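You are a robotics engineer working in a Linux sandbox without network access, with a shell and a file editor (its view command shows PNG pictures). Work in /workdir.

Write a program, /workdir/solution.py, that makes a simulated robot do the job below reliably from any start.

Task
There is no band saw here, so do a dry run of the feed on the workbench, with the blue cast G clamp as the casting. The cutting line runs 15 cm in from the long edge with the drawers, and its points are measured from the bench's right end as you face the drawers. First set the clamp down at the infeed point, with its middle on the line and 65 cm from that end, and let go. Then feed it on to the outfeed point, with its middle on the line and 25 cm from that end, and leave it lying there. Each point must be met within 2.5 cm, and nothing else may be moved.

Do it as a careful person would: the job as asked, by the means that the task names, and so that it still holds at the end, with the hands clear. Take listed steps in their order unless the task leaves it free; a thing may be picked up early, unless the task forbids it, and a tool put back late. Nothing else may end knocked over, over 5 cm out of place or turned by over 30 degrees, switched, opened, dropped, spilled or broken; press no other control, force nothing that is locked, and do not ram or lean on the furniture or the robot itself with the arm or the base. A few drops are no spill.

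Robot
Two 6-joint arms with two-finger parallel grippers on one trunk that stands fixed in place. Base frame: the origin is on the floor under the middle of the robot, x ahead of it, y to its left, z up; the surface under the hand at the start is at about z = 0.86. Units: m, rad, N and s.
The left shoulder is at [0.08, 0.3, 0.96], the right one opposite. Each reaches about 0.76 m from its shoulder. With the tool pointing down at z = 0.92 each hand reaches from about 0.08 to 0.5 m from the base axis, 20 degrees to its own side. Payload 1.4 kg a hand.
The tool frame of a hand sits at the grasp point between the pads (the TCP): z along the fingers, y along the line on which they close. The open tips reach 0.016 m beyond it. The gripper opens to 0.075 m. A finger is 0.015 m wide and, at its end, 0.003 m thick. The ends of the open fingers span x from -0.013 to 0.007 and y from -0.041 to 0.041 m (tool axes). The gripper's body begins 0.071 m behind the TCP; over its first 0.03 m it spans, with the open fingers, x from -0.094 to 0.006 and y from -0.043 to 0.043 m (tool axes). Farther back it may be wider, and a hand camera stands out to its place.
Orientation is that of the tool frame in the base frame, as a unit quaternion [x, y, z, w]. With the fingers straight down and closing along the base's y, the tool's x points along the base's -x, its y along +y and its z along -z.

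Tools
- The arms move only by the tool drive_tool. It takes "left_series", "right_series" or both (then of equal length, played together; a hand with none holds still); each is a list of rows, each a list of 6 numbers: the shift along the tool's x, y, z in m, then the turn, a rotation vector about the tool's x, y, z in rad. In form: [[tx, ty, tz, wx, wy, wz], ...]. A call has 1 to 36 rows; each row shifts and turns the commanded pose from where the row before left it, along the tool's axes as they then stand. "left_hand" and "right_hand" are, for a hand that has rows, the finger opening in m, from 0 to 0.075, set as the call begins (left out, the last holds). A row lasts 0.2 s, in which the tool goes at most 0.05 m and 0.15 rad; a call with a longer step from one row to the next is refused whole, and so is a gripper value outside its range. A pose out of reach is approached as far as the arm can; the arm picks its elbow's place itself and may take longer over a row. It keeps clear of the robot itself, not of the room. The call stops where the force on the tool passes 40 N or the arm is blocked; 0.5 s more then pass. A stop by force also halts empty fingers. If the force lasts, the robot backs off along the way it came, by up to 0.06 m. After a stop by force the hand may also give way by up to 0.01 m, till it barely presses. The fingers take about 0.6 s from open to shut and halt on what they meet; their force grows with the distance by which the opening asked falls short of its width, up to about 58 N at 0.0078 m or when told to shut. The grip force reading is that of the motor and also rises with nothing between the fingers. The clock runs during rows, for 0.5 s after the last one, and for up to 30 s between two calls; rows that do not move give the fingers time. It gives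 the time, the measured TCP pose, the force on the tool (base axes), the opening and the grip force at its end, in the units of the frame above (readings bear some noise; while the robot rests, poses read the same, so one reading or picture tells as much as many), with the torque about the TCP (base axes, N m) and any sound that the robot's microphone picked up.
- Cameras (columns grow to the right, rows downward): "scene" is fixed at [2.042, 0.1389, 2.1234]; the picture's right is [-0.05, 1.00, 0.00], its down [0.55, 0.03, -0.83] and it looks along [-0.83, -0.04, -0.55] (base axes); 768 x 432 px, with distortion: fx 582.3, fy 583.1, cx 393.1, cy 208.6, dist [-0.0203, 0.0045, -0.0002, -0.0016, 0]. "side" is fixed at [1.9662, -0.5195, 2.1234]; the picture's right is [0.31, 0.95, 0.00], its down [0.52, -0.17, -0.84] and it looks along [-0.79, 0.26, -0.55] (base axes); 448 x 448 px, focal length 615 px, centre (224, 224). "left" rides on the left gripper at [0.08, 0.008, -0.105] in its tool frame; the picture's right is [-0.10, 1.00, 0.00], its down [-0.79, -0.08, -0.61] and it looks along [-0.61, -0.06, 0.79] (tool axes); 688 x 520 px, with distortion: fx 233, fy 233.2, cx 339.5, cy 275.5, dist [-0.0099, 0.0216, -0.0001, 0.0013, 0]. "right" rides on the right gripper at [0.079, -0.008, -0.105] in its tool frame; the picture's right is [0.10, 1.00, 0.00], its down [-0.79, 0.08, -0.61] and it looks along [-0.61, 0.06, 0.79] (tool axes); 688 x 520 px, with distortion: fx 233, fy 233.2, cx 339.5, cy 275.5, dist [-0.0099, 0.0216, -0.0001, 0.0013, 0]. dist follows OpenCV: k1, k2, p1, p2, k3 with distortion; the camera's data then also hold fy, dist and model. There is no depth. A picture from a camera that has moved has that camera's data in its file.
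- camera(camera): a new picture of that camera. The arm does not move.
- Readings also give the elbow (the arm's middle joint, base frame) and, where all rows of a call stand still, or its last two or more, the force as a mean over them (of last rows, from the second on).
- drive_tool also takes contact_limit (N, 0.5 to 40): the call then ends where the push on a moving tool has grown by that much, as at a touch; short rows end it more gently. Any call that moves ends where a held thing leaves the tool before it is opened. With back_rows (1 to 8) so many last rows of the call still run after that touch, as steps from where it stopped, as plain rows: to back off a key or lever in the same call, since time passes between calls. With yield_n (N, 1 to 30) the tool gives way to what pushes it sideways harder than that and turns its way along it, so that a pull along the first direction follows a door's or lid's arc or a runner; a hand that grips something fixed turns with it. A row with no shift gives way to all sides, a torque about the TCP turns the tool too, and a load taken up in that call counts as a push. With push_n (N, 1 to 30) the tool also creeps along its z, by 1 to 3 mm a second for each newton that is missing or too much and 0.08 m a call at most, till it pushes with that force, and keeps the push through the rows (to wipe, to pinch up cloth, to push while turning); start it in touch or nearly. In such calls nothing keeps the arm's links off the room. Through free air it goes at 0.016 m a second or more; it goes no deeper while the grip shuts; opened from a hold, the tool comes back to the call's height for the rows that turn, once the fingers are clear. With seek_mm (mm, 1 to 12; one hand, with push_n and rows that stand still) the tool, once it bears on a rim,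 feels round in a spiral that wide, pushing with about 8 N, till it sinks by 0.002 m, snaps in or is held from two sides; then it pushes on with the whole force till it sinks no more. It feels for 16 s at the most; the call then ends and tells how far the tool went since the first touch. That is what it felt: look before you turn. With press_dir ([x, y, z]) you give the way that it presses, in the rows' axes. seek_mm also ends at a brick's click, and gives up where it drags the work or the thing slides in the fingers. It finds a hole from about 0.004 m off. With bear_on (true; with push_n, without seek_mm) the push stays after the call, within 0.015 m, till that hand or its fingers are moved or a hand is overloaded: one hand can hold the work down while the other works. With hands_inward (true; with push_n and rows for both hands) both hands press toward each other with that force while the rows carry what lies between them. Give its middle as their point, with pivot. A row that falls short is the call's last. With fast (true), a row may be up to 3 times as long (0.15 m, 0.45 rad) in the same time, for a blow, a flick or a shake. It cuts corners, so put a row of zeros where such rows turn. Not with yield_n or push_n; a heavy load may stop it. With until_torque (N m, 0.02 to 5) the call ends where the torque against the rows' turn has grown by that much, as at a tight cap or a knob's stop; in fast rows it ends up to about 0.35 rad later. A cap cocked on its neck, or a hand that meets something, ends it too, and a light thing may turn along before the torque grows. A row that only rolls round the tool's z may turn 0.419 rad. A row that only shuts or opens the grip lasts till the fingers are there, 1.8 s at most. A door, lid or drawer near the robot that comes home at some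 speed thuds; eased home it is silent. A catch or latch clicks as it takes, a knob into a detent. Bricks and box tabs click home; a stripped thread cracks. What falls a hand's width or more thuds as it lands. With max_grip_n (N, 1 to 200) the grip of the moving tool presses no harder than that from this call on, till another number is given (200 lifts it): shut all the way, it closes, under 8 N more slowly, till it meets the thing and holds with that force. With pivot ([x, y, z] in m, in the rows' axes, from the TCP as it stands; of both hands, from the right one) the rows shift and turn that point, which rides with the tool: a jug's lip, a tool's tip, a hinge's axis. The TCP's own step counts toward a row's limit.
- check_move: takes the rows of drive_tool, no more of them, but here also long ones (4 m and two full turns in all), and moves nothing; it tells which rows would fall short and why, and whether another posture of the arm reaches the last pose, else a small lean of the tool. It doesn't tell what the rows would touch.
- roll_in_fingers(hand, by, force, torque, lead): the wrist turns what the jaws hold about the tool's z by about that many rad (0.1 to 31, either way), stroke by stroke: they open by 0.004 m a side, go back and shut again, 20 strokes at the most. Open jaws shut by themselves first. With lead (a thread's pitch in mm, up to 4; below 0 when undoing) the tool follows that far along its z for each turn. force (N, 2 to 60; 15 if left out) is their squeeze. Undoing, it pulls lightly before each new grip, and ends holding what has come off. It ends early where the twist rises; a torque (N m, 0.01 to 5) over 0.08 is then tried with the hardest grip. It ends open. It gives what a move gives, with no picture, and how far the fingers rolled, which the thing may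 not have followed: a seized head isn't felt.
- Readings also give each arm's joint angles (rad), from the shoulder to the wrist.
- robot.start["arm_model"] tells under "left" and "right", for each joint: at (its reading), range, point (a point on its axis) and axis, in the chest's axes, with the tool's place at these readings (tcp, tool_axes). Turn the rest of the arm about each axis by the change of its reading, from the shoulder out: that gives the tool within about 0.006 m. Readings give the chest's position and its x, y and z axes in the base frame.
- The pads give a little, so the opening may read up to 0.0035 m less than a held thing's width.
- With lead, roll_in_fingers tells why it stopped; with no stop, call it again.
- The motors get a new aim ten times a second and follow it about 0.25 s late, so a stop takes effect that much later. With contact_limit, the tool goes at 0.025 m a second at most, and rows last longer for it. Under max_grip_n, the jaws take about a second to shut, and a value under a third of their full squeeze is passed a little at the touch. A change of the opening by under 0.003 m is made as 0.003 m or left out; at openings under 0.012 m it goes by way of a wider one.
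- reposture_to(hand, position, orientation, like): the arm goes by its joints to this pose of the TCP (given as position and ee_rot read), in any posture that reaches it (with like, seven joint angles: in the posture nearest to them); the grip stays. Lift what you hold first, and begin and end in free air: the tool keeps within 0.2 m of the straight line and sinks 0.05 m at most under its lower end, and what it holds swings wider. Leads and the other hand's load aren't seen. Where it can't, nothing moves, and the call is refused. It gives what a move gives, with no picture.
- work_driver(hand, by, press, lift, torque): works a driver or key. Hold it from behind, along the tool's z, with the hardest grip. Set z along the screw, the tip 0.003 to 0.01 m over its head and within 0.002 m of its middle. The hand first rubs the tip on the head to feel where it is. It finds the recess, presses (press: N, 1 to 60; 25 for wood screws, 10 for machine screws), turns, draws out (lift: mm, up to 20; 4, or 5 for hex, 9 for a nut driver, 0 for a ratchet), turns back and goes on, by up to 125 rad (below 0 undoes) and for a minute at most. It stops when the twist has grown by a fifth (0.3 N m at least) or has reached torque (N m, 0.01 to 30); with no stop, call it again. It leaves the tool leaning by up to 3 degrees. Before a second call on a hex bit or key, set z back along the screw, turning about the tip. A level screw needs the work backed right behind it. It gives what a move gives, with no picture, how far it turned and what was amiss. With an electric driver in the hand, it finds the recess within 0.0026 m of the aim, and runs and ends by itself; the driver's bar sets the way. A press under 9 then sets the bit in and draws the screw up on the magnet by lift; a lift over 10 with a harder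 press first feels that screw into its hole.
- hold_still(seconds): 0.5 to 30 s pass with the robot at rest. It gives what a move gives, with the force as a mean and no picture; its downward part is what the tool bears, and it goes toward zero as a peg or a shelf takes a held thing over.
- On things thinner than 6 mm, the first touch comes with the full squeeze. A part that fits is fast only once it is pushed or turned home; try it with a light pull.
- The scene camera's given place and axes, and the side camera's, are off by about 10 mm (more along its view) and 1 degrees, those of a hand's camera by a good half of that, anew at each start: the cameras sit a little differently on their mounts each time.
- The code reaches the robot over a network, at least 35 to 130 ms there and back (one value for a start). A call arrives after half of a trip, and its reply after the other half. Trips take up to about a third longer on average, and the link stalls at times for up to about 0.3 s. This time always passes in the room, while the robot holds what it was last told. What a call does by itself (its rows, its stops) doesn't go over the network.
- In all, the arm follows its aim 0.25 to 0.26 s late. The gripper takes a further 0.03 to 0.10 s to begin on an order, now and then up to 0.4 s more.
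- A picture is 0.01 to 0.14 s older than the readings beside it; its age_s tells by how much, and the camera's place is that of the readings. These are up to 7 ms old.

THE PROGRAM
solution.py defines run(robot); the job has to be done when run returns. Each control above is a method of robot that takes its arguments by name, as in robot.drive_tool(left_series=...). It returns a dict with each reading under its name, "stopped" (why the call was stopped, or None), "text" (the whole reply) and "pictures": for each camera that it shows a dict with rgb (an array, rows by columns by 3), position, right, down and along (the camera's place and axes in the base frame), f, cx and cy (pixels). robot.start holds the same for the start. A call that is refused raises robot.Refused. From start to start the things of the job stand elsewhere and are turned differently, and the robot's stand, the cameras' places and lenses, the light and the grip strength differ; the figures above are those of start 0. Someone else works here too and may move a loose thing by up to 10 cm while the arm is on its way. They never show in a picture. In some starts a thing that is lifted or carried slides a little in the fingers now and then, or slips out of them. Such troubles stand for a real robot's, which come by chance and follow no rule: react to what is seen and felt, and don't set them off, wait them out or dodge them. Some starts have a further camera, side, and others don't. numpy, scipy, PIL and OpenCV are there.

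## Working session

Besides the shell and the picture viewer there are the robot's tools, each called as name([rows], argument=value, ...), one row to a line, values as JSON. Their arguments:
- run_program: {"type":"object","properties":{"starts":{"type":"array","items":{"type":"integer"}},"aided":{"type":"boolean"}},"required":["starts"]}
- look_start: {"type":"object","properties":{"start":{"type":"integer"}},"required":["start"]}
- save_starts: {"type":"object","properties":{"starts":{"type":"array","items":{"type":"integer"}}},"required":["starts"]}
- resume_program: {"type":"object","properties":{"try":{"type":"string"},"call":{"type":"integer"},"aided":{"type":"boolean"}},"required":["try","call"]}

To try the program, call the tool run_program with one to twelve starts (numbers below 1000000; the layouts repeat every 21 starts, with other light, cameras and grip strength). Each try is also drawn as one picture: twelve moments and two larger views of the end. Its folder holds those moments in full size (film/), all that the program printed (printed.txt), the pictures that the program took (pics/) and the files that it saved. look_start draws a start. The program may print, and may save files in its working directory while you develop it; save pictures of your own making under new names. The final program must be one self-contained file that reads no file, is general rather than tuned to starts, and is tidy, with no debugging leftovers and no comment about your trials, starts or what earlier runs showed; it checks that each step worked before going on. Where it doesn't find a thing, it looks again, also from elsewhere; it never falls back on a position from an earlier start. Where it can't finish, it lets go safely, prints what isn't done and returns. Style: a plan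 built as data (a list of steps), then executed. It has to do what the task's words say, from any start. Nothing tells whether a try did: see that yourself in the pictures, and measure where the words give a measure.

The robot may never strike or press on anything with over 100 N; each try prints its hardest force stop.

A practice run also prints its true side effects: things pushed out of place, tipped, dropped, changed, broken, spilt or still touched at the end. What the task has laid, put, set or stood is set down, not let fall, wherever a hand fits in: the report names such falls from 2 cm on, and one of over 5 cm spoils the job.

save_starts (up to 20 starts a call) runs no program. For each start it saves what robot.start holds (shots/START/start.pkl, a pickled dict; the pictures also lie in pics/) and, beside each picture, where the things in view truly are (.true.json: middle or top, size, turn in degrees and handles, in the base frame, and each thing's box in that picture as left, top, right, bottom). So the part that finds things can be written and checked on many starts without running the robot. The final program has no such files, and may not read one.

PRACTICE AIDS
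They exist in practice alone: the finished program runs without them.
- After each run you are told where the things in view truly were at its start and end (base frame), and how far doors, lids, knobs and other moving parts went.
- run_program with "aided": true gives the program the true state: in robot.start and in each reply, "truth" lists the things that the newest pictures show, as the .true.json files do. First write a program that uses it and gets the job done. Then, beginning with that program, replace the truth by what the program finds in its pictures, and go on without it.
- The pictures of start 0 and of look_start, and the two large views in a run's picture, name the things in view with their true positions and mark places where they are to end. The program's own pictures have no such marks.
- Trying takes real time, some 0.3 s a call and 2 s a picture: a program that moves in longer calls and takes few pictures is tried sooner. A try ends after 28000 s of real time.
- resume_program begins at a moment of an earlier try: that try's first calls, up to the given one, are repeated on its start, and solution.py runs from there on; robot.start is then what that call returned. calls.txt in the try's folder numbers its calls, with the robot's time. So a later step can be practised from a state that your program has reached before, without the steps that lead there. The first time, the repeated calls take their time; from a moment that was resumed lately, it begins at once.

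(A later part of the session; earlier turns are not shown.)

run_program(starts=[63,64,71,74,81], aided=true)

```text
start 63: the program ran to its end; ended at 134 s after 94 calls; force stops 0; side effects: none; picture: runs/008_start63/film.png
truly, at the start (base frame, m): g clamp middle [0.445, 0.103, 0.873], turned -90.0 degrees; workbench top [0.695, 0.42, 0.86], turned -90.0 degrees; middle bench drawer middle [0.516, 0.42, 0.73], slid to 0.0 (shut 0.0, open 0.33); open stain tin middle [0.65, -0.29, 0.918], turned -90.0 degrees; short perch rail middle [0.635, 0.51, 0.879], turned -89.0 degrees; right bench drawer middle [0.516, -0.04, 0.73], slid to 0.0 (shut 0.0, open 0.33); stain cup middle [0.66, 0.08, 0.896], turned -90.0 degrees; red brush middle [0.75, 0.28, 0.865], turned -86.0 degrees; stirring stick middle [0.755, -0.105, 0.862], turned 0.0 degrees; wide paint brush middle [0.815, 0.27, 0.868], turned -87.0 degrees; sanding block middle [0.785, 0.52, 0.875], turned -96.0 degrees
truly, at the end (base frame, m): g clamp middle [0.457, -0.111, 0.873], turned -89.0 degrees; workbench top [0.695, 0.42, 0.86], turned -90.0 degrees; middle bench drawer middle [0.516, 0.42, 0.73], slid to 0.0 (shut 0.0, open 0.33); short perch rail middle [0.635, 0.51, 0.879], turned -89.0 degrees
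truly, parts that move: middle bench drawer slides from 0 (shut) to 330 (open) mm: 0 at the start, 0 to 0 on the way, 0 at the end; right bench drawer slides from 0 (shut) to 330 (open) mm: 0 at the start, 0 to 0 on the way, 0 at the end

start 64: the program ran to its end; ended at 129 s after 92 calls; force stops 0; side effects: none; picture: runs/008_start64/film.png
truly, at the start (base frame, m): g clamp middle [0.624, 0.059, 0.873], turned -90.0 degrees; middle bench drawer middle [0.616, 0.42, 0.73], slid to 0.0 (shut 0.0, open 0.33); open stain tin middle [0.75, -0.29, 0.918], turned -90.0 degrees; right bench drawer middle [0.616, -0.04, 0.73], slid to 0.0 (shut 0.0, open 0.33); short perch rail middle [0.735, 0.51, 0.879], turned -89.0 degrees; stain cup middle [0.76, 0.08, 0.896], turned -90.0 degrees
truly, at the end (base frame, m): g clamp middle [0.558, -0.129, 0.873], turned -93.0 degrees; middle bench drawer middle [0.616, 0.42, 0.73], slid to 0.0 (shut 0.0, open 0.33)
truly, parts that move: middle bench drawer slides from 0 (shut) to 330 (open) mm: 0 at the start, 0 to 0 on the way, 0 at the end; right bench drawer slides from 0 (shut) to 330 (open) mm: 0 at the start, 0 to 0 on the way, 0 at the end

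start 71: the program ran to its end; ended at 142 s after 103 calls; force stops 0; side effects: none; picture: runs/008_start71/film.png
truly, at the start (base frame, m): g clamp middle [0.573, -0.015, 0.873], turned -90.0 degrees; workbench top [0.745, 0.42, 0.86], turned -90.0 degrees; middle bench drawer middle [0.566, 0.42, 0.73], slid to 0.0 (shut 0.0, open 0.33); open stain tin middle [0.7, -0.29, 0.918], turned -90.0 degrees; right bench drawer middle [0.566, -0.04, 0.73], slid to 0.0 (shut 0.0, open 0.33); short perch rail middle [0.685, 0.51, 0.879], turned -89.0 degrees; stain cup middle [0.71, 0.08, 0.896], turned -90.0 degrees; red brush middle [0.8, 0.28, 0.865], turned -86.0 degrees
truly, at the end (base frame, m): g clamp middle [0.507, -0.123, 0.873], turned -88.0 degrees; workbench top [0.745, 0.42, 0.86], turned -90.0 degrees; middle bench drawer middle [0.566, 0.42, 0.73], slid to 0.0 (shut 0.0, open 0.33); short perch rail middle [0.685, 0.51, 0.879], turned -89.0 degrees
truly, parts that move: middle bench drawer slides from 0 (shut) to 330 (open) mm: 0 at the start, 0 to 0 on the way, 0 at the end; right bench drawer slides from 0 (shut) to 330 (open) mm: 0 at the start, 0 to 0 on the way, 0 at the end

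start 74: the program ran to its end; ended at 136 s after 93 calls; force stops 0; side effects: none; picture: runs/008_start74/film.png
truly, at the start (base frame, m): g clamp middle [0.59, -0.07, 0.873], turned -90.0 degrees; middle bench drawer middle [0.566, 0.37, 0.73], slid to 0.0 (shut 0.0, open 0.33); open stain tin middle [0.7, -0.34, 0.918], turned -90.0 degrees; right bench drawer middle [0.566, -0.09, 0.73], slid to 0.0 (shut 0.0, open 0.33); short perch rail middle [0.685, 0.46, 0.879], turned -89.0 degrees; red brush middle [0.8, 0.23, 0.865], turned -86.0 degrees; stain cup middle [0.71, 0.03, 0.896], turned -90.0 degrees; stirring stick middle [0.805, -0.155, 0.862], turned 0.0 degrees
truly, at the end (base frame, m): g clamp middle [0.509, -0.172, 0.873], turned -86.0 degrees; middle bench drawer middle [0.566, 0.37, 0.73], slid to 0.0 (shut 0.0, open 0.33); short perch rail middle [0.685, 0.46, 0.879], turned -89.0 degrees
truly, parts that move: middle bench drawer slides from 0 (shut) to 330 (open) mm: 0 at the start, 0 to 0 on the way, 0 at the end; right bench drawer slides from 0 (shut) to 330 (open) mm: 0 at the start, 0 to 0 on the way, 0 at the end

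start 81: the program ran to its end; ended at 134 s after 96 calls; force stops 0; side effects: none; picture: runs/008_start81/film.png
truly, at the start (base frame, m): g clamp middle [0.494, -0.191, 0.873], turned -90.0 degrees; workbench top [0.695, 0.32, 0.86], turned -90.0 degrees; middle bench drawer middle [0.516, 0.32, 0.73], slid to 0.0 (shut 0.0, open 0.33); right bench drawer middle [0.516, -0.14, 0.73], slid to 0.0 (shut 0.0, open 0.33); short perch rail middle [0.635, 0.41, 0.879], turned -89.0 degrees; open stain tin middle [0.65, -0.39, 0.918], turned -90.0 degrees; stirring stick middle [0.755, -0.205, 0.862], turned 0.0 degrees; red brush middle [0.75, 0.18, 0.865], turned -86.0 degrees; stain cup middle [0.66, -0.02, 0.896], turned -90.0 degrees; sanding block middle [0.785, 0.42, 0.875], turned -96.0 degrees; wide paint brush middle [0.815, 0.17, 0.868], turned -87.0 degrees
truly, at the end (base frame, m): g clamp middle [0.459, -0.224, 0.873], turned -88.0 degrees; workbench top [0.695, 0.32, 0.86], turned -90.0 degrees; short perch rail middle [0.635, 0.41, 0.879], turned -89.0 degrees; middle bench drawer middle [0.516, 0.32, 0.73], slid to 0.0 (shut 0.0, open 0.33); open stain tin middle [0.65, -0.39, 0.918], turned -90.0 degrees
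truly, parts that move: middle bench drawer slides from 0 (shut) to 330 (open) mm: 0 at the start, 0 to 0 on the way, 0 at the end; right bench drawer slides from 0 (shut) to 330 (open) mm: 0 at the start, 0 to 0 on the way, 0 at the end
```

```bash
cd /workdir; ls; wc -l *.py; cat vis.py; cat arm.py
```

```text
a.png
arm.py
b.png
base.py
cam.py
data.py
exp.py
kin.py
l.txt
m0.png
m12.png
m18.png
m6.png
mk.sh
mont.py
pics
posesearch.py
ps2.py
reg.py
runs
shots
showlog.py
solution.py
start0
t1.py
t2.py
tab.py
vis.py
  107 arm.py
   65 base.py
   25 cam.py
   19 data.py
   65 exp.py
   35 kin.py
   13 mont.py
   26 posesearch.py
   26 ps2.py
   86 reg.py
    9 showlog.py
  268 solution.py
   14 t1.py
   23 t2.py
   19 tab.py
   96 vis.py
  896 total
import copy

import cv2
import numpy as np
from scipy import ndimage
from scipy.optimize import least_squares
from scipy.spatial.transform import Rotation

TOP = 0.86
PLANK, PLANKS = 0.154, 5


def turn(vector):
    return cv2.Rodrigues(np.array(vector, float))[0]


def turn_vector(matrix):
    return Rotation.from_matrix(matrix).as_rotvec()


def flat_pose(x, y, yaw, z=TOP):
    return turn([0, 0, yaw]), np.array([x, y, z])


class View:
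    """A picture and the pose of its camera in some frame."""

    def __init__(self, picture):
        self.rgb = picture["rgb"]
        self.place = np.array(picture["position"], float)
        self.axes = Rotation.from_matrix([picture[k] for k in ("right", "down", "along")]).as_matrix()
        self.dist = np.array(picture.get("dist", np.zeros(5)), float)
        self.lens = np.array([[picture["f"], 0, picture["cx"]],
                              [0, picture.get("fy", picture["f"]), picture["cy"]], [0, 0, 1]])

    def moved(self, shift=(0, 0, 0), spin=(0, 0, 0)):
        view = copy.copy(self)
        view.place, view.axes = self.place + shift, self.axes @ turn(spin).T
        return view

    def inside(self, rotation, origin):
        """The same view, told in the frame that has this pose."""
        view = copy.copy(self)
        view.place, view.axes = (self.place - origin) @ rotation, self.axes @ rotation
        return view

    def pixels(self, points):
        """Pixels of points, and which of them lie in the picture."""
        x, y, z = np.moveaxis((points - self.place) @ self.axes.T, -1, 0)
        x, y = (np.clip(c / np.maximum(z, 1e-6), -3, 3) for c in (x, y))
        k1, k2, p1, p2, k3 = self.dist
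        r = x * x + y * y
        gain = 1 + r * (k1 + r * (k2 + r * k3))
        u = (x * gain + 2 * p1 * x * y + p2 * (r + 2 * x * x)) * self.lens[0, 0] + self.lens[0, 2]
        v = (y * gain + 2 * p2 * x * y + p1 * (r + 2 * y * y)) * self.lens[1, 1] + self.lens[1, 2]
        rows, columns = self.rgb.shape[:2]
        corner = (columns**2 + rows**2) / (2 * self.lens[0, 0])**2
        return u, v, (z > 0) & (r < 1.5 * corner) & (u > 1) & (u < columns - 2) & (v > 1) & (v < rows - 2)

    def rays(self, pixels):
        flat = cv2.undistortPoints(np.array(pixels, float).reshape(-1, 1, 2), self.lens, self.dist)[:, 0]
        return unit(np.c_[flat, np.ones(len(flat))]) @ self.axes

    def from_above(self, image, xs, ys, z=0.0):
        """An image of this view laid on a level grid, and where the grid was seen."""
        grid = np.stack(np.meshgrid(xs, ys, [z], indexing="ij"), -1)[:, :, 0]
        u, v, seen = self.pixels(grid)
        return cv2.remap(image, u.astype(np.float32), v.astype(np.float32), cv2.INTER_LINEAR), seen


def unit(vectors):
    return vectors / np.linalg.norm(vectors, axis=-1, keepdims=True)


def line_marks(view, xs, ys, kind):
    """Points on the top where a 'seam', an 'edge' along it or an 'end' across it shows."""
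    image, seen = view.from_above(np.log(view.rgb.astype(np.float32) + 10), xs, ys)
    if kind == "end":
        image, seen = image.transpose(1, 0, 2), seen.T
    image = cv2.GaussianBlur(image, (0, 0), sigmaX=4, sigmaY=0.7)
    if kind == "seam":
        grey = image.mean(2)
        answer = np.minimum(np.roll(grey, 3, 0), np.roll(grey, -3, 0)) - grey
        level, full = -grey, 0.12
    else:
        answer = level = np.linalg.norm(np.roll(image, 1, 0) - np.roll(image, -1, 0), axis=2)
        full = 0.4
    before, after = np.roll(level, 1, 0), np.roll(level, -1, 0)
    found = (level > before) & (level >= after) & (answer > 0.25 * full)
    found &= ndimage.minimum_filter(seen, (9, 9), mode="constant")
    found[:, 1::2] = False
    i, j = np.nonzero(found)
    across = i + 0.5 * (before - after)[i, j] / (before + after - 2 * level)[i, j]
    a, b = (j, across) if kind == "end" else (across, j)
    points = np.c_[xs[0] + a * (xs[1] - xs[0]), ys[0] + b * (ys[1] - ys[0]), np.zeros(len(i))]
    return points, np.minimum(answer[i, j] / full, 1)
from vis import *

OPEN = 0.042
SCREW = np.array([-0.024, 0.005, 0.0135])


class Trouble(Exception):
    """An attempt went wrong, but may be made again."""


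def tool_pose(yaw, lean_x=0.0, lean_y=0.0):
    """A tool that points down, turned by yaw, with its tips leant towards x and y (degrees)."""
    return turn(np.radians([lean_y, -lean_x, 0])) @ turn([0, 0, np.radians(yaw)]) @ np.diag([-1.0, 1, -1])


class Arm:
    """One arm: its kinematics, its last readings and the pose that it was last told."""

    def __init__(self, robot, side):
        self.robot, self.side = robot, side
        model, chest = robot.start["arm_model"][side], np.array(robot.start["chest position"])
        self.joints = [i for i, (low, high) in enumerate(model["range"]) if high > low]
        self.home, self.range, self.points, self.axes = (
            np.array(model[key])[self.joints] for key in ("at", "range", "point", "axis"))
        self.points, self.axes = self.points + chest, unit(self.axes)
        self.tool = model["tcp"] + chest, Rotation.from_matrix(np.transpose(model["tool_axes"])).as_matrix()
        self.note(robot.start)
        self.aim = self.position, self.rotation

    def note(self, reply):
        self.r = reply
        self.position = np.array(reply[self.side + "_position"])
        self.rotation = Rotation.from_quat(reply[self.side + "_ee_rot"]).as_matrix()
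        self.angles = np.array(reply[self.side + "_joint angles"])[self.joints]
        self.opening = reply[self.side + "_grip_width"]

    def forward(self, angles):
        """The tool's position and rotation at these joint angles, and their Jacobian."""
        rotation, shift, points, axes = np.eye(3), np.zeros(3), [], []
        for point, axis, angle in zip(self.points, self.axes, angles - self.home):
            points.append(rotation @ point + shift)
            axes.append(rotation @ axis)
            rotation = rotation @ turn(axis * angle)
            shift = points[-1] - rotation @ point
        position = rotation @ self.tool[0] + shift
        return position, rotation @ self.tool[1], np.c_[np.cross(axes, position - points), 0.2 * np.array(axes)].T

    def solve(self, position, rotation, margin=0.08):
        """Joint angles for a pose, this far inside their ranges, or None."""
        angles = self.home.copy()
        for _ in range(40):
            now, turned, jacobian = self.forward(angles)
            miss = np.r_[position - now, 0.2 * turn_vector(rotation @ turned.T)]
            if np.linalg.norm(miss) < 3e-4:
                return angles
            step = jacobian.T @ np.linalg.solve(jacobian @ jacobian.T + 1e-4 * np.eye(6), miss)
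            angles = np.clip(angles + step * min(1, 0.4 / np.abs(step).max()),
                             self.range[:, 0] + margin, self.range[:, 1] - margin)
        return None

    def play(self, poses, grip=None, **options):
        """Drive through the poses. Returns why the arm was stopped, or None."""
        if grip is not None:
            options[self.side + "_hand"] = grip
        for first in range(0, len(poses), 36):
            rows = []
            for position, rotation in poses[first:first + 36]:
                rows.append([*map(float, (position - self.aim[0]) @ self.aim[1]),
                             *map(float, turn_vector(self.aim[1].T @ rotation))])
                self.aim = position, rotation
            reply = self.robot.drive_tool(**{self.side + "_series": rows}, **options)
            self.note(reply)
            print(self.side[0],len(rows),'aim',self.aim[0].round(3),'err',((self.position-self.aim[0])*1000).round(0),np.degrees(turn_vector(self.rotation@self.aim[1].T)).round(1),'F',reply[self.side+'_contact_force'],'w',self.opening,'t',reply['time'],reply['stopped'] or '',[l for l in reply['text'].split('\n') if not l.startswith(('left','right','chest','time'))] or '')
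            if reply["stopped"]:
                self.aim = self.position, self.rotation
                return reply["stopped"]
        return None

    def line(self, position, rotation=None, pace=0.03, **options):
        start, turned = self.aim
        spin = np.zeros(3) if rotation is None else turn_vector(rotation @ turned.T)
        count = int(max(np.linalg.norm(position - start) / pace, np.linalg.norm(spin) / 0.1)) + 1
        return self.play([(start + (position - start) * t, turn(spin * t) @ turned)
                          for t in np.arange(1, count + 1) / count], **options)

    def swing(self, position, rotation, **options):
        start, end = self.solve(*self.aim, margin=0), self.solve(position, rotation)
        if end is None: raise Trouble("out of reach")
        start = self.angles if start is None else start
        count = int(np.abs(end - start).max() / 0.14) + 1
        while True:
            poses = [self.forward(start + (end - start) * t)[:2] for t in np.arange(1, count + 1) / count]
            if all(np.linalg.norm(b[0] - a[0]) < 0.045 and np.linalg.norm(turn_vector(a[1].T @ b[1])) < 0.14
                   for a, b in zip([self.aim] + poses, poses)):
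                return self.play(poses, **options)
            count += 1

    def settle(self, position, within=0.003, axes=(1, 1, 1), rounds=3):
        """Shift the aim till the readings are at this position."""
        for _ in range(rounds):
            miss = (position - self.position) * axes
            if np.linalg.norm(miss) < within:
                break
            self.line(position + np.clip(self.aim[0] + miss - position, -0.025, 0.025), pace=0.01)

    def grip(self, opening):
        self.play([self.aim] * 3, grip=opening)
```

```bash
cd /workdir; cat reg.py; cat exp.py; cat data.py; cat t2.py; cat showlog.py; cat mont.py; cat mk.sh
```

```text
from vis import *
DBG={}

def angle_profile(rays, weights, step):
    """How many marks lie at each angle from the vertical, seen along the bench."""
    angle = np.arctan2(rays[:, 0], -rays[:, 2])
    return np.bincount(((angle + np.pi) / step).astype(int), weights, int(2 * np.pi / step) + 2)


def plank_direction(rays, weights, reach, step):
    """The turn of the camera that makes the marks line up along the bench."""
    def sharpness(spin, width):
        profile = angle_profile(rays @ turn(spin).T, weights, width / 2)
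        return np.sum((ndimage.gaussian_filter1d(profile, 1) - ndimage.uniform_filter1d(profile, 15))**2)

    best = np.zeros(3)
    for span, count, width in ((reach, 25, 3 * step), (reach / 8, 13, step)):
        offsets = np.linspace(-span, span, count)
        best = max((best + (a, 0, b) for a in offsets for b in offsets), key=lambda s: sharpness(s, width))
    return best


def register(view, pivot, doubt, over=True):
    xs, ys = np.arange(-0.1 - 2*doubt[0], 0.8, 0.002), np.arange(-0.1 - 2*doubt[1], 0.9, 0.002)
    marks = {}
    for kind in ("seam", "edge", "end"):
        points, weights = line_marks(view, xs, ys, kind)
        marks[kind] = unit(points - view.place), weights
    step = 1 / view.lens[0, 0]
    rays, weights = (np.concatenate(pair) for pair in zip(marks["seam"], marks["edge"]))
    spin = plank_direction(rays, weights, 3 * max(doubt[3], doubt[5]), step)

    def profile(kind):
        rays, weights = marks[kind]
        raw = angle_profile(rays @ turn(spin).T, weights, step / 2)
        sharp = ndimage.uniform_filter1d(raw, 3) - ndimage.median_filter(ndimage.uniform_filter1d(raw, 3), 41)
        return np.sqrt(np.maximum(ndimage.maximum_filter1d(sharp, 3), 0))

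    seams, edges = profile("seam"), profile("edge")
    pitch, dx, dz = np.meshgrid(np.arange(-3, 3, 0.05) * doubt[4], np.arange(-3*doubt[0], 3*doubt[0], 0.001),
                                np.linspace(-2, 2, 5) * doubt[2], indexing="ij")
    lever = turn(spin) @ (view.place - pivot)
    x = pivot[0] + lever[0] + pitch * lever[2] + dx
    z = pivot[2] + lever[2] - pitch * lever[0] + dz
    score = -0.15 * ((pitch / doubt[4])**2 + (dx / doubt[0])**2 + (dz / doubt[2])**2)
    lines = [k for k in range(PLANKS + 1) if k or over]
    for k in lines:
        at = ((np.arctan2(k * PLANK - x, z) + pitch + np.pi) / (step / 2)).astype(int)
        score += (edges if k in (0, PLANKS) else seams)[at]
    best = np.unravel_index(score.argmax(), score.shape)
    DBG['score']=score[best]; DBG['second']=score[np.abs(dx-dx[best])>0.03].max(initial=0)
    pose = np.r_[dx[best], 0, dz[best], turn_vector(turn([0, pitch[best], 0]) @ turn(spin))]

    def camera(pose):
        return view.moved(pose[:3] + (turn(pose[3:]) - np.eye(3)) @ (view.place - pivot), pose[3:])

    def on_top(pose, rays):
        place, rays = camera(pose).place, rays @ turn(pose[3:]).T
        return place - rays * place[2] / np.minimum(rays[:, 2:], -0.01)

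    rays, weights = marks["end"]
    a, b, _ = on_top(pose, rays).T
    keep = (a > 0) & (a < 0.5) & (np.abs(b) < 0.02 + 3 * doubt[1])
    votes = np.array([np.histogram(b[keep] - slope * (a[keep] - 0.15), np.arange(-0.3, 0.3, 0.001), weights=weights[keep])[0]
                      for slope in np.arange(-0.06, 0.06, 0.004)])
    votes = ndimage.uniform_filter1d(votes, 4, axis=1) * 4
    i, j = np.unravel_index(votes.argmax(), votes.shape)
    DBG['end']=votes[i,j]; DBG['end2']=votes[:,np.abs(np.arange(votes.shape[1])-j)>15].max(); DBG['slope']=-0.06+0.004*i
    on_end = keep & (np.abs(b - (0.004 * i - 0.06) * (a - 0.15) - (0.001 * j - 0.3)) < 0.003)
    pose[1] -= 0.001 * j - 0.3

    def misses(pose, rays, point, direction):
        return rays @ turn(pose[3:]).T @ unit(np.cross(point - camera(pose).place, direction)) / step

    for gate in (2.5, 1.5, 1.2):
        groups = [(marks["end"][0][on_end], marks["end"][1][on_end], (0, 0, 0), (1, 0, 0))]
        for k in lines:
            rays, weights = marks["edge" if k in (0, PLANKS) else "seam"]
            line = (k * PLANK, 0, 0), (0, 1, 0)
            near = (np.abs(misses(pose, rays, *line)) < gate) & (on_top(pose, rays)[:, 1] > 0)
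            groups.append((rays[near], weights[near], *line))
        fit = least_squares(lambda p: np.concatenate([p / doubt] + [0.5 * w * misses(p, r, *line) for r, w, *line in groups]), pose, x_scale=0.01)
        pose = fit.x
    DBG['n']=[int(g[1].sum()) for g in groups]; DBG['pose']=pose; DBG['groups']=[on_top(pose,g[0]) for g in groups]
    DBG['sd']=np.sqrt(np.diag(np.linalg.inv(fit.jac.T@fit.jac)))
    return camera(pose)
import pickle
LOG=[]
def snap(robot,cam,tag='',arm=None):
    r=robot.camera(camera=cam); LOG.append((tag,cam,r,arm and arm.r)); return r
def thing(r,n='g clamp'):
    return next((t for t in r['truth'] if t['name']==n),None)
def run(robot):
    try: run2(robot)
    except Exception as e: print('EXC',repr(e))
    pickle.dump(LOG,open('log.pkl','wb'))
def grasp_pose(c,yaw,flip,lean,roll):
    Q=turn([0,0,yaw]); R=Q@tool_pose(flip,roll,lean)
    g=np.r_[c[:2],TOP]+Q@SCREW
    return g,R
def depth(R,w):
    return max(-(R@[x,y,0.016])[2] for x in (-0.013,0.007) for y in (-w/2-0.003,w/2+0.003))
def at(g,R,w,clear=0.001):
    z=TOP+depth(R,w)+clear
    return g+R[:,2]*(z-g[2])/R[2,2]
def move(robot,arms,goal,lift):
    for tries in range(3):
        c=thing(snap(robot,'scene','pre')) or thing(snap(robot,'left','pre',arms[0])); yaw=np.radians(c['yaw']+90)
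        best=None
        for lean,roll in sorted(((l,r) for l in range(-30,31,10) for r in range(0,36,5)),key=lambda a:a[0]**2+3*a[1]**2):
            for A,flip in zip(arms,(-90,90)):
                g,R=grasp_pose(c['centre'],yaw,flip,lean,roll); g2,R2=grasp_pose(goal,0,flip,lean,roll)
                if all(A.solve(at(a,b,OPEN)+[0,0,h],b) is not None for a,b in ((g,R),(g2,R2)) for h in (0,0.06)): best=A;break
            if best: break
        print('PLAN',A.side,lean,roll,best)
        A.swing(at(g,R,OPEN)+[0,0,0.06],R,grip=OPEN); r=snap(robot,A.side,'hover',A)
        A.line(at(g,R,OPEN)+[0,0,0.033]); A.settle(at(g,R,OPEN)+[0,0,0.033]); r=snap(robot,A.side,'low',A)
        if thing(r)['centre']==c['centre']: break
        A.line(at(g,R,OPEN)+[0,0,0.06]); A.swing(*PARK[A.side])
    A.line(A.aim[0]-[0,0,0.033],pace=0.01,contact_limit=18); A.settle(at(g,R,OPEN),rounds=1); r=snap(robot,A.side,'down',A); print('DOWN',at(g,R,OPEN),A.position)
    A.line(A.aim[0]+at(g,R,0.02)-at(g,R,OPEN),grip=0.022); A.grip(0.0); p0=A.position; print('SHUT',thing(snap(robot,A.side,'shut',A)),p0)
    up=np.array([0,0,lift]); e=at(g2,R2,0.02)
    if lift: A.line(p0+up,R,pace=0.012); print('UP',thing(snap(robot,A.side,'lifted',A)))
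    A.line(e+up,R2,pace=0.02)
    if lift: A.line(e,R2,pace=0.008)
    A.settle(e,axes=(1,1,0)); print('SET',thing(snap(robot,A.side,'placed',A)),goal)
    A.grip(OPEN); A.line(A.position+[0,0,0.06],pace=0.015); print('FREE',thing(snap(robot,A.side,'after',A)))
    A.swing(*PARK[A.side])
PARK={'left':(np.array([0.28,0.48,1.0]),tool_pose(-20,10,5)),'right':(np.array([0.28,-0.52,1.0]),tool_pose(20,10,-5))}
def views(robot,L,R,x0,y0):
    L.swing(np.array([x0+0.04,y0+0.46,1.10]),tool_pose(-148,32,-2),grip=0.0); snap(robot,'left','C',L)
    L.swing(np.array([x0+0.015,y0+0.40,1.06]),tool_pose(-157,37,0)); snap(robot,'left','D',L)
    L.swing(*PARK['left'])
    R.swing(np.array([x0+0.02,y0+0.30,1.08]),tool_pose(138,39,-15),grip=0.0); snap(robot,'right','E',R)
    R.swing(*PARK['right'])
def run2(robot):
    LOG.append(('start','',robot.start,robot.start))
    T={t['name']:t for t in robot.start['truth']}
    x0,y0=np.array(T['short perch rail']['centre'][:2])-[0.325,0.89] if 'short perch rail' in T else np.array(T['stain cup']['centre'][:2])-[0.35,0.46]
    L,R=Arm(robot,'left'),Arm(robot,'right')
    for A in (L,R): A.line(A.position+[0,0,0.08],grip=0.0)
    L.swing(*PARK['left'])
    R.swing(np.array([0.48,-0.26,1.07]),tool_pose(90,22,-25)); snap(robot,'right','survey',R)
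    R.swing(*PARK['right']); snap(robot,'scene','free')
    views(robot,L,R,x0,y0)
    move(robot,(L,R),np.array([x0+0.15,y0+0.65]),0.045)
    views(robot,L,R,x0,y0)
    move(robot,(L,R),np.array([x0+0.15,0.0]),0.0)
    move(robot,(L,R),np.array([x0+0.15,y0+0.25]),0.0)
    views(robot,L,R,x0,y0)
    R.line(R.aim[0]+[0,0,0.15]); print(R.r['text'])
import pickle,glob,numpy as np
from tab import truth
def corner(T):
    if 'short perch rail' in T: return np.array(T['short perch rail']['centre'][:2])-[0.325,0.89]
    if 'stain cup' in T: return np.array(T['stain cup']['centre'][:2])-[0.35,0.46]
    return np.array(T['open stain tin']['centre'][:2])-[0.34,0.09]
def runs(pats=('006_*','007_*')):
    for pat in pats:
      for f in sorted(glob.glob(f'runs/{pat}/log.pkl')):
        L=pickle.load(open(f,'rb')); s=int(f.split('start')[1].split('/')[0])
        c0=corner(truth(s%21))
        for i,(tag,cam,r,a) in enumerate(L[1:],1):
            c=[t for t in r.get('truth',[]) if t['name']=='g clamp']
            yield dict(s=s,i=i,tag=tag,cam=cam,pic=r['pictures'][cam],corner=c0,clamp=c[0] if c else None,arm=a)
def shots(cams=('scene','side'),rng=range(40)):
    for s in rng:
        d=pickle.load(open(f'shots/{s}/start.pkl','rb')); T=truth(s)
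        for cam in cams:
            if cam in d['pictures']: yield dict(s=s,i=0,tag='start',cam=cam,pic=d['pictures'][cam],corner=corner(T),clamp=T['g clamp'],arm=d)
from reg import *; import data,sys,time,pickle
from mont import mont
np.set_printoptions(suppress=True,linewidth=200)
ims=[];lab=[]; out={}
tags=sys.argv[1].split(',')
D=[d for d in data.runs() if d['tag'] in tags and (d['i']<6 or len(sys.argv)>2)]
for d in D:
    t=time.time()
    fr=flat_pose(*d['corner'],0)
    v=View(d['pic']).inside(*fr)
    if d['cam'] in('scene','side'): piv=v.place; doubt=np.r_[0.015,0.015,0.01,0.02,0.02,0.02]
    else: piv=np.array(d['arm'][d['cam']+'_position'])-fr[1]; doubt=np.r_[0.012,0.012,0.007,0.05,0.05,0.05]
    if d['tag']=='survey': doubt[:2]=0.05
    v=register(v,piv,doubt,d['tag'] not in 'AB')
    out[d['s'],d['i']]=(v.place,v.axes)
    p=DBG['pose']
    print(d['s'],d['tag'],(p[:3]*1000).round(0),np.degrees(p[3:]).round(1),DBG['n'],'sd',(DBG['sd'][:3]*1000).round(1),*[round(float(DBG[k]),2) for k in('score','second','end','end2','slope')],round(time.time()-t,1))
    xs,ys=np.arange(-0.1,0.8,0.002),np.arange(-0.1,0.85,0.002)
    o,seen=v.from_above(v.rgb,xs,ys)
    for P in DBG['groups']:
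        i,j=np.round((P[:,:2]+0.1)/0.002).astype(int).T; k=(i>=0)&(i<450)&(j>=0)&(j<475); o[i[k],j[k]]=(255,0,0)
    ims.append(o); lab.append(f"{d['s']} {d['tag']}")
mont(ims,'a.png',4,475,lab)
import pickle,sys
from mont import mont
ims=[];lab=[]
tags=sys.argv[1].split(',')
for run in sys.argv[2:]:
    L=pickle.load(open(f'runs/{run}/log.pkl','rb'))
    for i,(tag,cam,r,a) in enumerate(L[1:],1):
        if tag in tags or tags==['all']: ims.append(r['pictures'][cam]['rgb']); lab.append(f'{run} {i} {tag}')
mont(ims,'a.png',4,450,lab)
import sys
from PIL import Image, ImageDraw
def mont(files,out,cols=3,w=512,labels=None):
    ims=[Image.open(f).convert('RGB') if isinstance(f,str) else Image.fromarray(f) for f in files]
    h=max(int(i.size[1]*w/i.size[0]) for i in ims)
    M=Image.new('RGB',(cols*w,((len(ims)+cols-1)//cols)*h))
    for j,im in enumerate(ims):
        im=im.resize((w,int(im.size[1]*w/im.size[0])),Image.LANCZOS)
        if labels: ImageDraw.Draw(im).text((3,3),str(labels[j]),fill=(255,0,0))
        M.paste(im,((j%cols)*w,(j//cols)*h))
    M.save(out)
if __name__=='__main__':
    mont(sys.argv[4:],sys.argv[1],int(sys.argv[2]),int(sys.argv[3]))
cat "$@" | grep -v '^from \(vis\|reg\|arm\|clamp\) import' > solution.py
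```

```bash
cd /workdir; ls runs; cat runs/008_start63/out.txt 2>/dev/null | cut -c1-260 || ls runs/008_start63
```

```text
003_start1
004_start0
005_start0
006_start1
006_start7
007_start42
007_start44
007_start47
007_start48
007_start50
007_start52
007_start53
007_start54
007_start57
007_start59
008_start63
008_start64
008_start71
008_start74
008_start81
l 3 aim [0.399 0.301 0.967] err [-1. -0. -5.] [0.  0.8 0. ] F [0.0, 0.4, -2.7] w 0.0 t 1.2  
r 3 aim [ 0.396 -0.3    0.965] err [-2.  1. -5.] [-0.1  0.8  0.1] F [-2.8, -0.6, -3.1] w 0.0 t 2.4  
l 7 aim [0.28 0.48 1.  ] err [-0. -2. -2.] [0.  0.4 0.1] F [5.3, 1.9, 2.6] w 0.0 t 4.5  
r 13 aim [ 0.48 -0.26  1.07] err [-3. -2. -2.] [ 0.3  0.2 -0.3] F [-4.0, -2.8, -3.7] w 0.0 t 7.7  
r 10 aim [ 0.28 -0.52  1.  ] err [-1.  0. -1.] [-0.2  0.2  0.2] F [-0.6, 1.6, 0.6] w 0.0 t 10.4  
l 17 aim [0.35 0.08 1.1 ] err [ 0.  3. -1.] [-0.1  0.5  0.2] F [-0.2, -0.4, -0.6] w 0.0 t 14.6  
l 2 aim [0.325 0.02  1.06 ] err [0. 1. 4.] [-0.7  0.3 -0.3] F [0.7, -0.1, 2.8] w 0.0 t 15.8  
l 18 aim [0.28 0.48 1.  ] err [ 1.  2. -1.] [ 0.4  0.2 -0.3] F [4.5, 2.4, 2.2] w 0.0 t 20.2  
r 16 aim [ 0.33 -0.08  1.08] err [-2. -0. -2.] [ 0.4  0.2 -0.1] F [-0.9, -7.3, -4.7] w 0.0 t 24.1  
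r 16 aim [ 0.28 -0.52  1.  ] err [-1.  0. -2.] [-0.2  0.5  0.1] F [4.8, -2.0, 2.5] w 0.0 t 28.1  
PLAN left 0 0 <<run_path>.Arm object at 0x7fe04bda3b60>
l 11 aim [0.421 0.108 0.937] err [ 1. -2.  4.] [-0.6 -0.3  0.3] F [-8.3, 5.3, -2.7] w 0.0424 t 31.0  
l 1 aim [0.421 0.108 0.91 ] err [ 0. -3.  6.] [-0.6 -0.3  0.2] F [3.7, -2.3, 1.6] w 0.0424 t 32.1  
l 1 aim [0.421 0.111 0.904] err [-1. -3.  3.] [-0.3  0.2  0.1] F [1.9, -1.6, 0.4] w 0.0424 t 33.0  
l 1 aim [0.422 0.111 0.907] err [-2. -2.  0.] [-0.2  0.3  0.1] F [-3.2, 1.5, -0.7] w 0.0424 t 33.8  
l 1 aim [0.423 0.11  0.91 ] err [-1. -2.  3.] [-0.5 -0.2  0.2] F [-4.6, 2.0, -1.2] w 0.0424 t 34.6  
l 4 aim [0.423 0.11  0.877] err [-0. -3.  7.] [-0.6 -0.4  0.2] F [1.2, -1.1, 1.6] w 0.0424 t 36.7  
l 1 aim [0.421 0.111 0.87 ] err [ 0. -3.  7.] [-0.5 -0.3  0.2] F [1.9, -1.5, 3.4] w 0.0424 t 37.5  
DOWN [0.421 0.108 0.877] [0.4217 0.1078 0.8775]
l 1 aim [0.421 0.111 0.87 ] err [ 2. -4.  7.] [-0.7 -0.7  0. ] F [2.0, -1.1, 3.7] w 0.0223 t 38.7  
l 3 aim [0.421 0.111 0.87 ] err [ 3. -4.  7.] [-0.8 -1.1  0. ] F [3.7, -4.1, 4.0] w 0.0106 t 40.1  
SHUT {'name': 'g clamp', 'centre': [0.449, 0.102, 0.873], 'size': [0.194, 0.099, 0.027], 'yaw': -92.0, 'tilt': 0, 'foot_top_z': [0.86, 0.887], 'handles': [[0.486, 0.076, 0.87]]} [0.4241 0.1073 0.8774]
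l 5 aim [0.424 0.107 0.922] err [ -4.   1. -11.] [ 0.2  1.5 -0. ] F [0.8, -2.6, -4.2] w 0.0106 t 41.8  
UP {'name': 'g clamp', 'centre': [0.445, 0.103, 0.904], 'size': [0.194, 0.099, 0.027], 'yaw': -92.0, 'tilt': 5, 'foot_top_z': [0.885, 0.923], 'handles': [[0.482, 0.077, 0.896]]}
l 9 aim [0.436 0.275 0.922] err [ -4.  -1. -15.] [ 0.2  2.9 -0. ] F [6.2, -1.1, -3.4] w 0.0106 t 44.4  
l 6 aim [0.436 0.275 0.877] err [-5. -1.  1.] [-0.1  1.4 -0. ] F [5.3, -1.7, 2.2] w 0.0106 t 46.2  
l 1 aim [0.441 0.276 0.877] err [-10.  -1.   1.] [-0.1  1.5 -0. ] F [-6.6, 1.9, -2.1] w 0.0106 t 47.1  
l 1 aim [0.446 0.276 0.877] err [-9. -1.  1.] [-0.1  1.5 -0. ] F [-7.4, 0.6, -1.1] w 0.0106 t 47.9  
SET {'name': 'g clamp', 'centre': [0.459, 0.265, 0.874], 'size': [0.194, 0.099, 0.027], 'yaw': -92.0, 'tilt': 5, 'foot_top_z': [0.852, 0.895], 'handles': [[0.496, 0.239, 0.868]]} [0.46 0.27]
l 3 aim [0.446 0.276 0.877] err [-4. -2.  1.] [-0.2  0.6 -0. ] F [-4.3, 1.5, -0.6] w 0.0417 t 49.5  
l 5 aim [0.442 0.274 0.938] err [-1. -0. -7.] [-0.2  1.  -0.2] F [-0.1, 0.4, -2.9] w 0.0417 t 51.1  
FREE {'name': 'g clamp', 'centre': [0.457, 0.264, 0.873], 'size': [0.194, 0.099, 0.027], 'yaw': -92.0, 'tilt': 0, 'foot_top_z': [0.86, 0.887], 'handles': [[0.495, 0.238, 0.87]]}
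l 9 aim [0.28 0.48 1.  ] err [ 1.  1. -0.] [-0.2  0.3 -0.4] F [3.6, 3.3, 2.9] w 0.0417 t 53.7  
l 17 aim [0.35 0.08 1.1 ] err [-2. -2. -0.] [-0.3  0.2  0. ] F [-0.6, 3.8, -3.4] w 0.0 t 57.7  
l 2 aim [0.325 0.02  1.06 ] err [-2.  0.  5.] [-0.9  0.3 -0.1] F [0.9, 1.3, 0.7] w 0.0 t 58.9  
l 18 aim [0.28 0.48 1.  ] err [2. 0. 0.] [ 0.5  0.1 -0.4] F [1.3, -0.3, 0.0] w 0.0 t 63.2  
r 16 aim [ 0.33 -0.08  1.08] err [-2. -1. -1.] [ 0.8  0.2 -0.2] F [0.8, 0.2, -0.3] w 0.0 t 67.0  
r 16 aim [ 0.28 -0.52  1.  ] err [ 0.  1. -1.] [-0.   0.6  0.3] F [-0.3, 0.4, -1.4] w 0.0 t 71.0  
PLAN left -10 5 <<run_path>.Arm object at 0x7fe04bda3b60>
l 10 aim [0.433 0.271 0.94 ] err [-3.  3.  1.] [0.3 0.1 0.4] F [-7.2, 0.9, -1.9] w 0.0421 t 73.9  
l 1 aim [0.433 0.271 0.913] err [0. 2. 4.] [ 0.2 -0.6  0.2] F [0.5, 0.6, 2.6] w 0.0421 t 74.9  
l 1 aim [0.432 0.269 0.909] err [1. 2. 5.] [ 0.2 -0.5  0. ] F [-0.3, 1.0, 2.1] w 0.0421 t 75.7  
l 4 aim [0.432 0.269 0.876] err [ 2. -0.  6.] [ 0.2 -0.7  0. ] F [-1.6, 0.5, 1.5] w 0.0421 t 77.7  
l 1 aim [0.431 0.271 0.874] err [ 2. -2.  6.] [ 0.2 -0.5  0. ] F [0.3, 1.0, 3.2] w 0.0421 t 78.6  
DOWN [0.43265573 0.27100145 0.87999147] [0.4328 0.2696 0.8796]
l 1 aim [0.431 0.271 0.873] err [-2. -1.  6.] [0.3 0.2 0.3] F [0.7, -0.2, 3.3] w 0.0223 t 80.0  
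l 3 aim [0.431 0.271 0.873] err [ 1. -0.  6.] [ 0.1 -0.4  0.2] F [2.8, -1.5, 3.0] w 0.0106 t 81.5  
SHUT {'name': 'g clamp', 'centre': [0.454, 0.264, 0.873], 'size': [0.194, 0.099, 0.027], 'yaw': -93.0, 'tilt': 0, 'foot_top_z': [0.86, 0.887], 'handles': [[0.491, 0.237, 0.87]]} [0.4322 0.271  0.8785]
l 14 aim [0.436 0.006 0.879] err [-0.  3.  3.] [-0.2  0.3  0.1] F [-8.8, 8.4, -2.4] w 0.0106 t 85.0  
l 1 aim [0.436 0.003 0.879] err [-0.  5.  3.] [0.  0.4 0.3] F [-5.3, 6.8, -1.7] w 0.0106 t 85.9  
SET {'name': 'g clamp', 'centre': [0.462, 0.01, 0.873], 'size': [0.194, 0.099, 0.027], 'yaw': -92.0, 'tilt': 0, 'foot_top_z': [0.86, 0.887], 'handles': [[0.5, -0.015, 0.87]]} [0.46 0.  ]
l 3 aim [0.436 0.003 0.879] err [1. 1. 4.] [-0.1 -0.4 -0. ] F [-3.4, 4.8, -0.1] w 0.0415 t 87.4  
l 5 aim [0.436 0.004 0.943] err [-0.  1.  4.] [-0.4 -0.7 -0.1] F [-6.9, 6.3, -3.7] w 0.0415 t 89.1  
FREE {'name': 'g clamp', 'centre': [0.462, 0.01, 0.873], 'size': [0.194, 0.099, 0.027], 'yaw': -92.0, 'tilt': 0, 'foot_top_z': [0.86, 0.887], 'handles': [[0.5, -0.016, 0.87]]}
l 15 aim [0.28 0.48 1.  ] err [-1.  1.  2.] [-0.4  0.5 -0.1] F [3.2, 1.0, 3.3] w 0.0415 t 92.8  
PLAN right 10 5 <<run_path>.Arm object at 0x7fe04b5cd6d0>
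r 17 aim [0.437 0.015 0.94 ] err [-1.  1.  6.] [ 0.3 -0.5  0.3] F [1.1, 1.4, 0.7] w 0.0423 t 97.2  
r 1 aim [0.438 0.015 0.913] err [-0.  1. -2.] [-0.3  0.2  0.3] F [5.3, 4.6, 0.7] w 0.0423 t 98.2  
r 4 aim [0.438 0.015 0.88 ] err [-1.  0. -1.] [-0.4  0.3  0.2] F [4.8, 5.4, 1.7] w 0.0424 t 100.2  
DOWN [0.43757563 0.01470769 0.87999147] [0.4366 0.0152 0.8792]
r 1 aim [0.438 0.015 0.879] err [ 1.  0. -0.] [-0.3 -0.4 -0.1] F [-0.1, 0.0, 0.5] w 0.0215 t 102.4 stopped in row 1 (right hand): the held thing left the tool; the commanded pose is now the measured one ['stopped in row 1 (right hand): the held thing left the 
r 3 aim [0.439 0.015 0.879] err [0. 0. 0.] [0. 0. 0.] F [-0.2, -0.3, 0.4] w 0.0215 t 103.7  
SHUT {'name': 'g clamp', 'centre': [0.459, 0.011, 0.873], 'size': [0.194, 0.099, 0.027], 'yaw': -89.0, 'tilt': 1, 'foot_top_z': [0.859, 0.888], 'handles': [[0.498, -0.014, 0.869]]} [0.439  0.0151 0.8789]
r 8 aim [ 0.436 -0.126  0.879] err [  3. 115.  -1.] [ 0.6 -1.1 -1. ] F [-0.5, -0.2, 0.3] w 0.0106 t 105.2 stopped in row 3 (right hand): the held thing left the tool; the commanded pose is now the measured one ['stopped in row 3 (right hand): the held thing le
r 12 aim [ 0.436 -0.126  0.878] err [ 2.  7. -1.] [ 1.2 -0.5  0.5] F [4.4, 4.8, 0.3] w 0.0106 t 108.3  
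r 1 aim [ 0.434 -0.133  0.878] err [ 2.  8. -1.] [ 1.3 -0.6  0.6] F [7.0, 5.0, 0.5] w 0.0106 t 109.1  
SET {'name': 'g clamp', 'centre': [0.457, -0.111, 0.873], 'size': [0.194, 0.099, 0.027], 'yaw': -89.0, 'tilt': 0, 'foot_top_z': [0.86, 0.887], 'handles': [[0.496, -0.135, 0.87]]} [ 0.46 -0.13]
r 3 aim [ 0.434 -0.133  0.878] err [ 5.  5. -0.] [ 1.  -1.   0.3] F [4.3, 2.4, 1.0] w 0.0415 t 110.8  
r 4 aim [ 0.439 -0.128  0.938] err [-2. -0. -7.] [-0.1  0.7  0.3] F [-1.6, -1.5, -2.6] w 0.0415 t 112.2  
FREE {'name': 'g clamp', 'centre': [0.457, -0.111, 0.873], 'size': [0.194, 0.099, 0.027], 'yaw': -89.0, 'tilt': 0, 'foot_top_z': [0.86, 0.887], 'handles': [[0.496, -0.135, 0.87]]}
r 12 aim [ 0.28 -0.52  1.  ] err [ 2. -2. -1.] [ 0.1 -0.2 -0.1] F [5.8, -2.8, 2.3] w 0.0415 t 115.4  
l 17 aim [0.35 0.08 1.1 ] err [-4.  1.  4.] [-1.3  0.8 -0.1] F [-0.2, 2.3, -1.9] w 0.0 t 119.4  
l 2 aim [0.325 0.02  1.06 ] err [-4.  2.  6.] [-0.8  0.8 -0.3] F [-0.5, 6.0, -2.5] w 0.0 t 120.6  
l 18 aim [0.28 0.48 1.  ] err [2. 1. 1.] [-0.1  0.4 -0.6] F [1.7, -0.2, -0.4] w 0.0 t 125.0  
r 16 aim [ 0.33 -0.08  1.08] err [ 0. -1. -0.] [ 0.5  0.2 -0.2] F [-0.9, -5.3, -3.0] w 0.0 t 128.8  
r 16 aim [ 0.28 -0.52  1.  ] err [-0. -1. -1.] [0.  0.4 0.2] F [1.4, -1.6, 1.1] w 0.0 t 132.8  
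r 6 aim [ 0.28 -0.52  1.15] err [ -1.  -0. -73.] [-0.3 -0.1  0.1] F [-5.4, 3.9, -5.4] w 0.0 t 134.2  
time: 134.2
left_position: [0.2816, 0.4806, 1.0009]
left_ee_rot: [0.178, 0.98, 0.056, 0.074]
left_contact_force: [1.7, 0.8, 0.1]
left_moment: [0.04, 0.0, -0.05]
left_grip_width: 0.0
left_finger_force: 41.0
left_joint angles: [-0.571, -0.023, 0.0, 1.759, 1.218, 1.552, -0.929]
left_elbow: [0.0719, 0.3081, 1.2241]
right_position: [0.2792, -0.5203, 1.0773]
right_ee_rot: [-0.174, 0.98, -0.061, 0.079]
right_contact_force: [-5.4, 3.9, -5.4]
right_moment: [-0.04, -0.05, 0.03]
right_grip_width: 0.0
right_finger_force: 44.0
right_joint angles: [-0.688, 0.117, 0.0, 1.3, 1.527, 1.531, -1.035]
right_elbow: [0.0989, -0.332, 1.2219]
right hand out of reach, approached as far as the arm can: row 4 (row 4: joint 4 at its end (1 is at the shoulder); short by 0.023 m and 0.0 rad)
right joints allow a turn about the tool's z of: [0.175, -0.873]
chest position: [-0.0, -0.0, 0.9601]
chest axes: [[1.0, 0.0, 0.0], [0.0, 1.0, 0.0], [0.0, 0.0, 1.0]]
```

```bash
cd /workdir; python3 showlog.py C,D,E,survey 008_start63 008_start64
```

```text
(no output)
```

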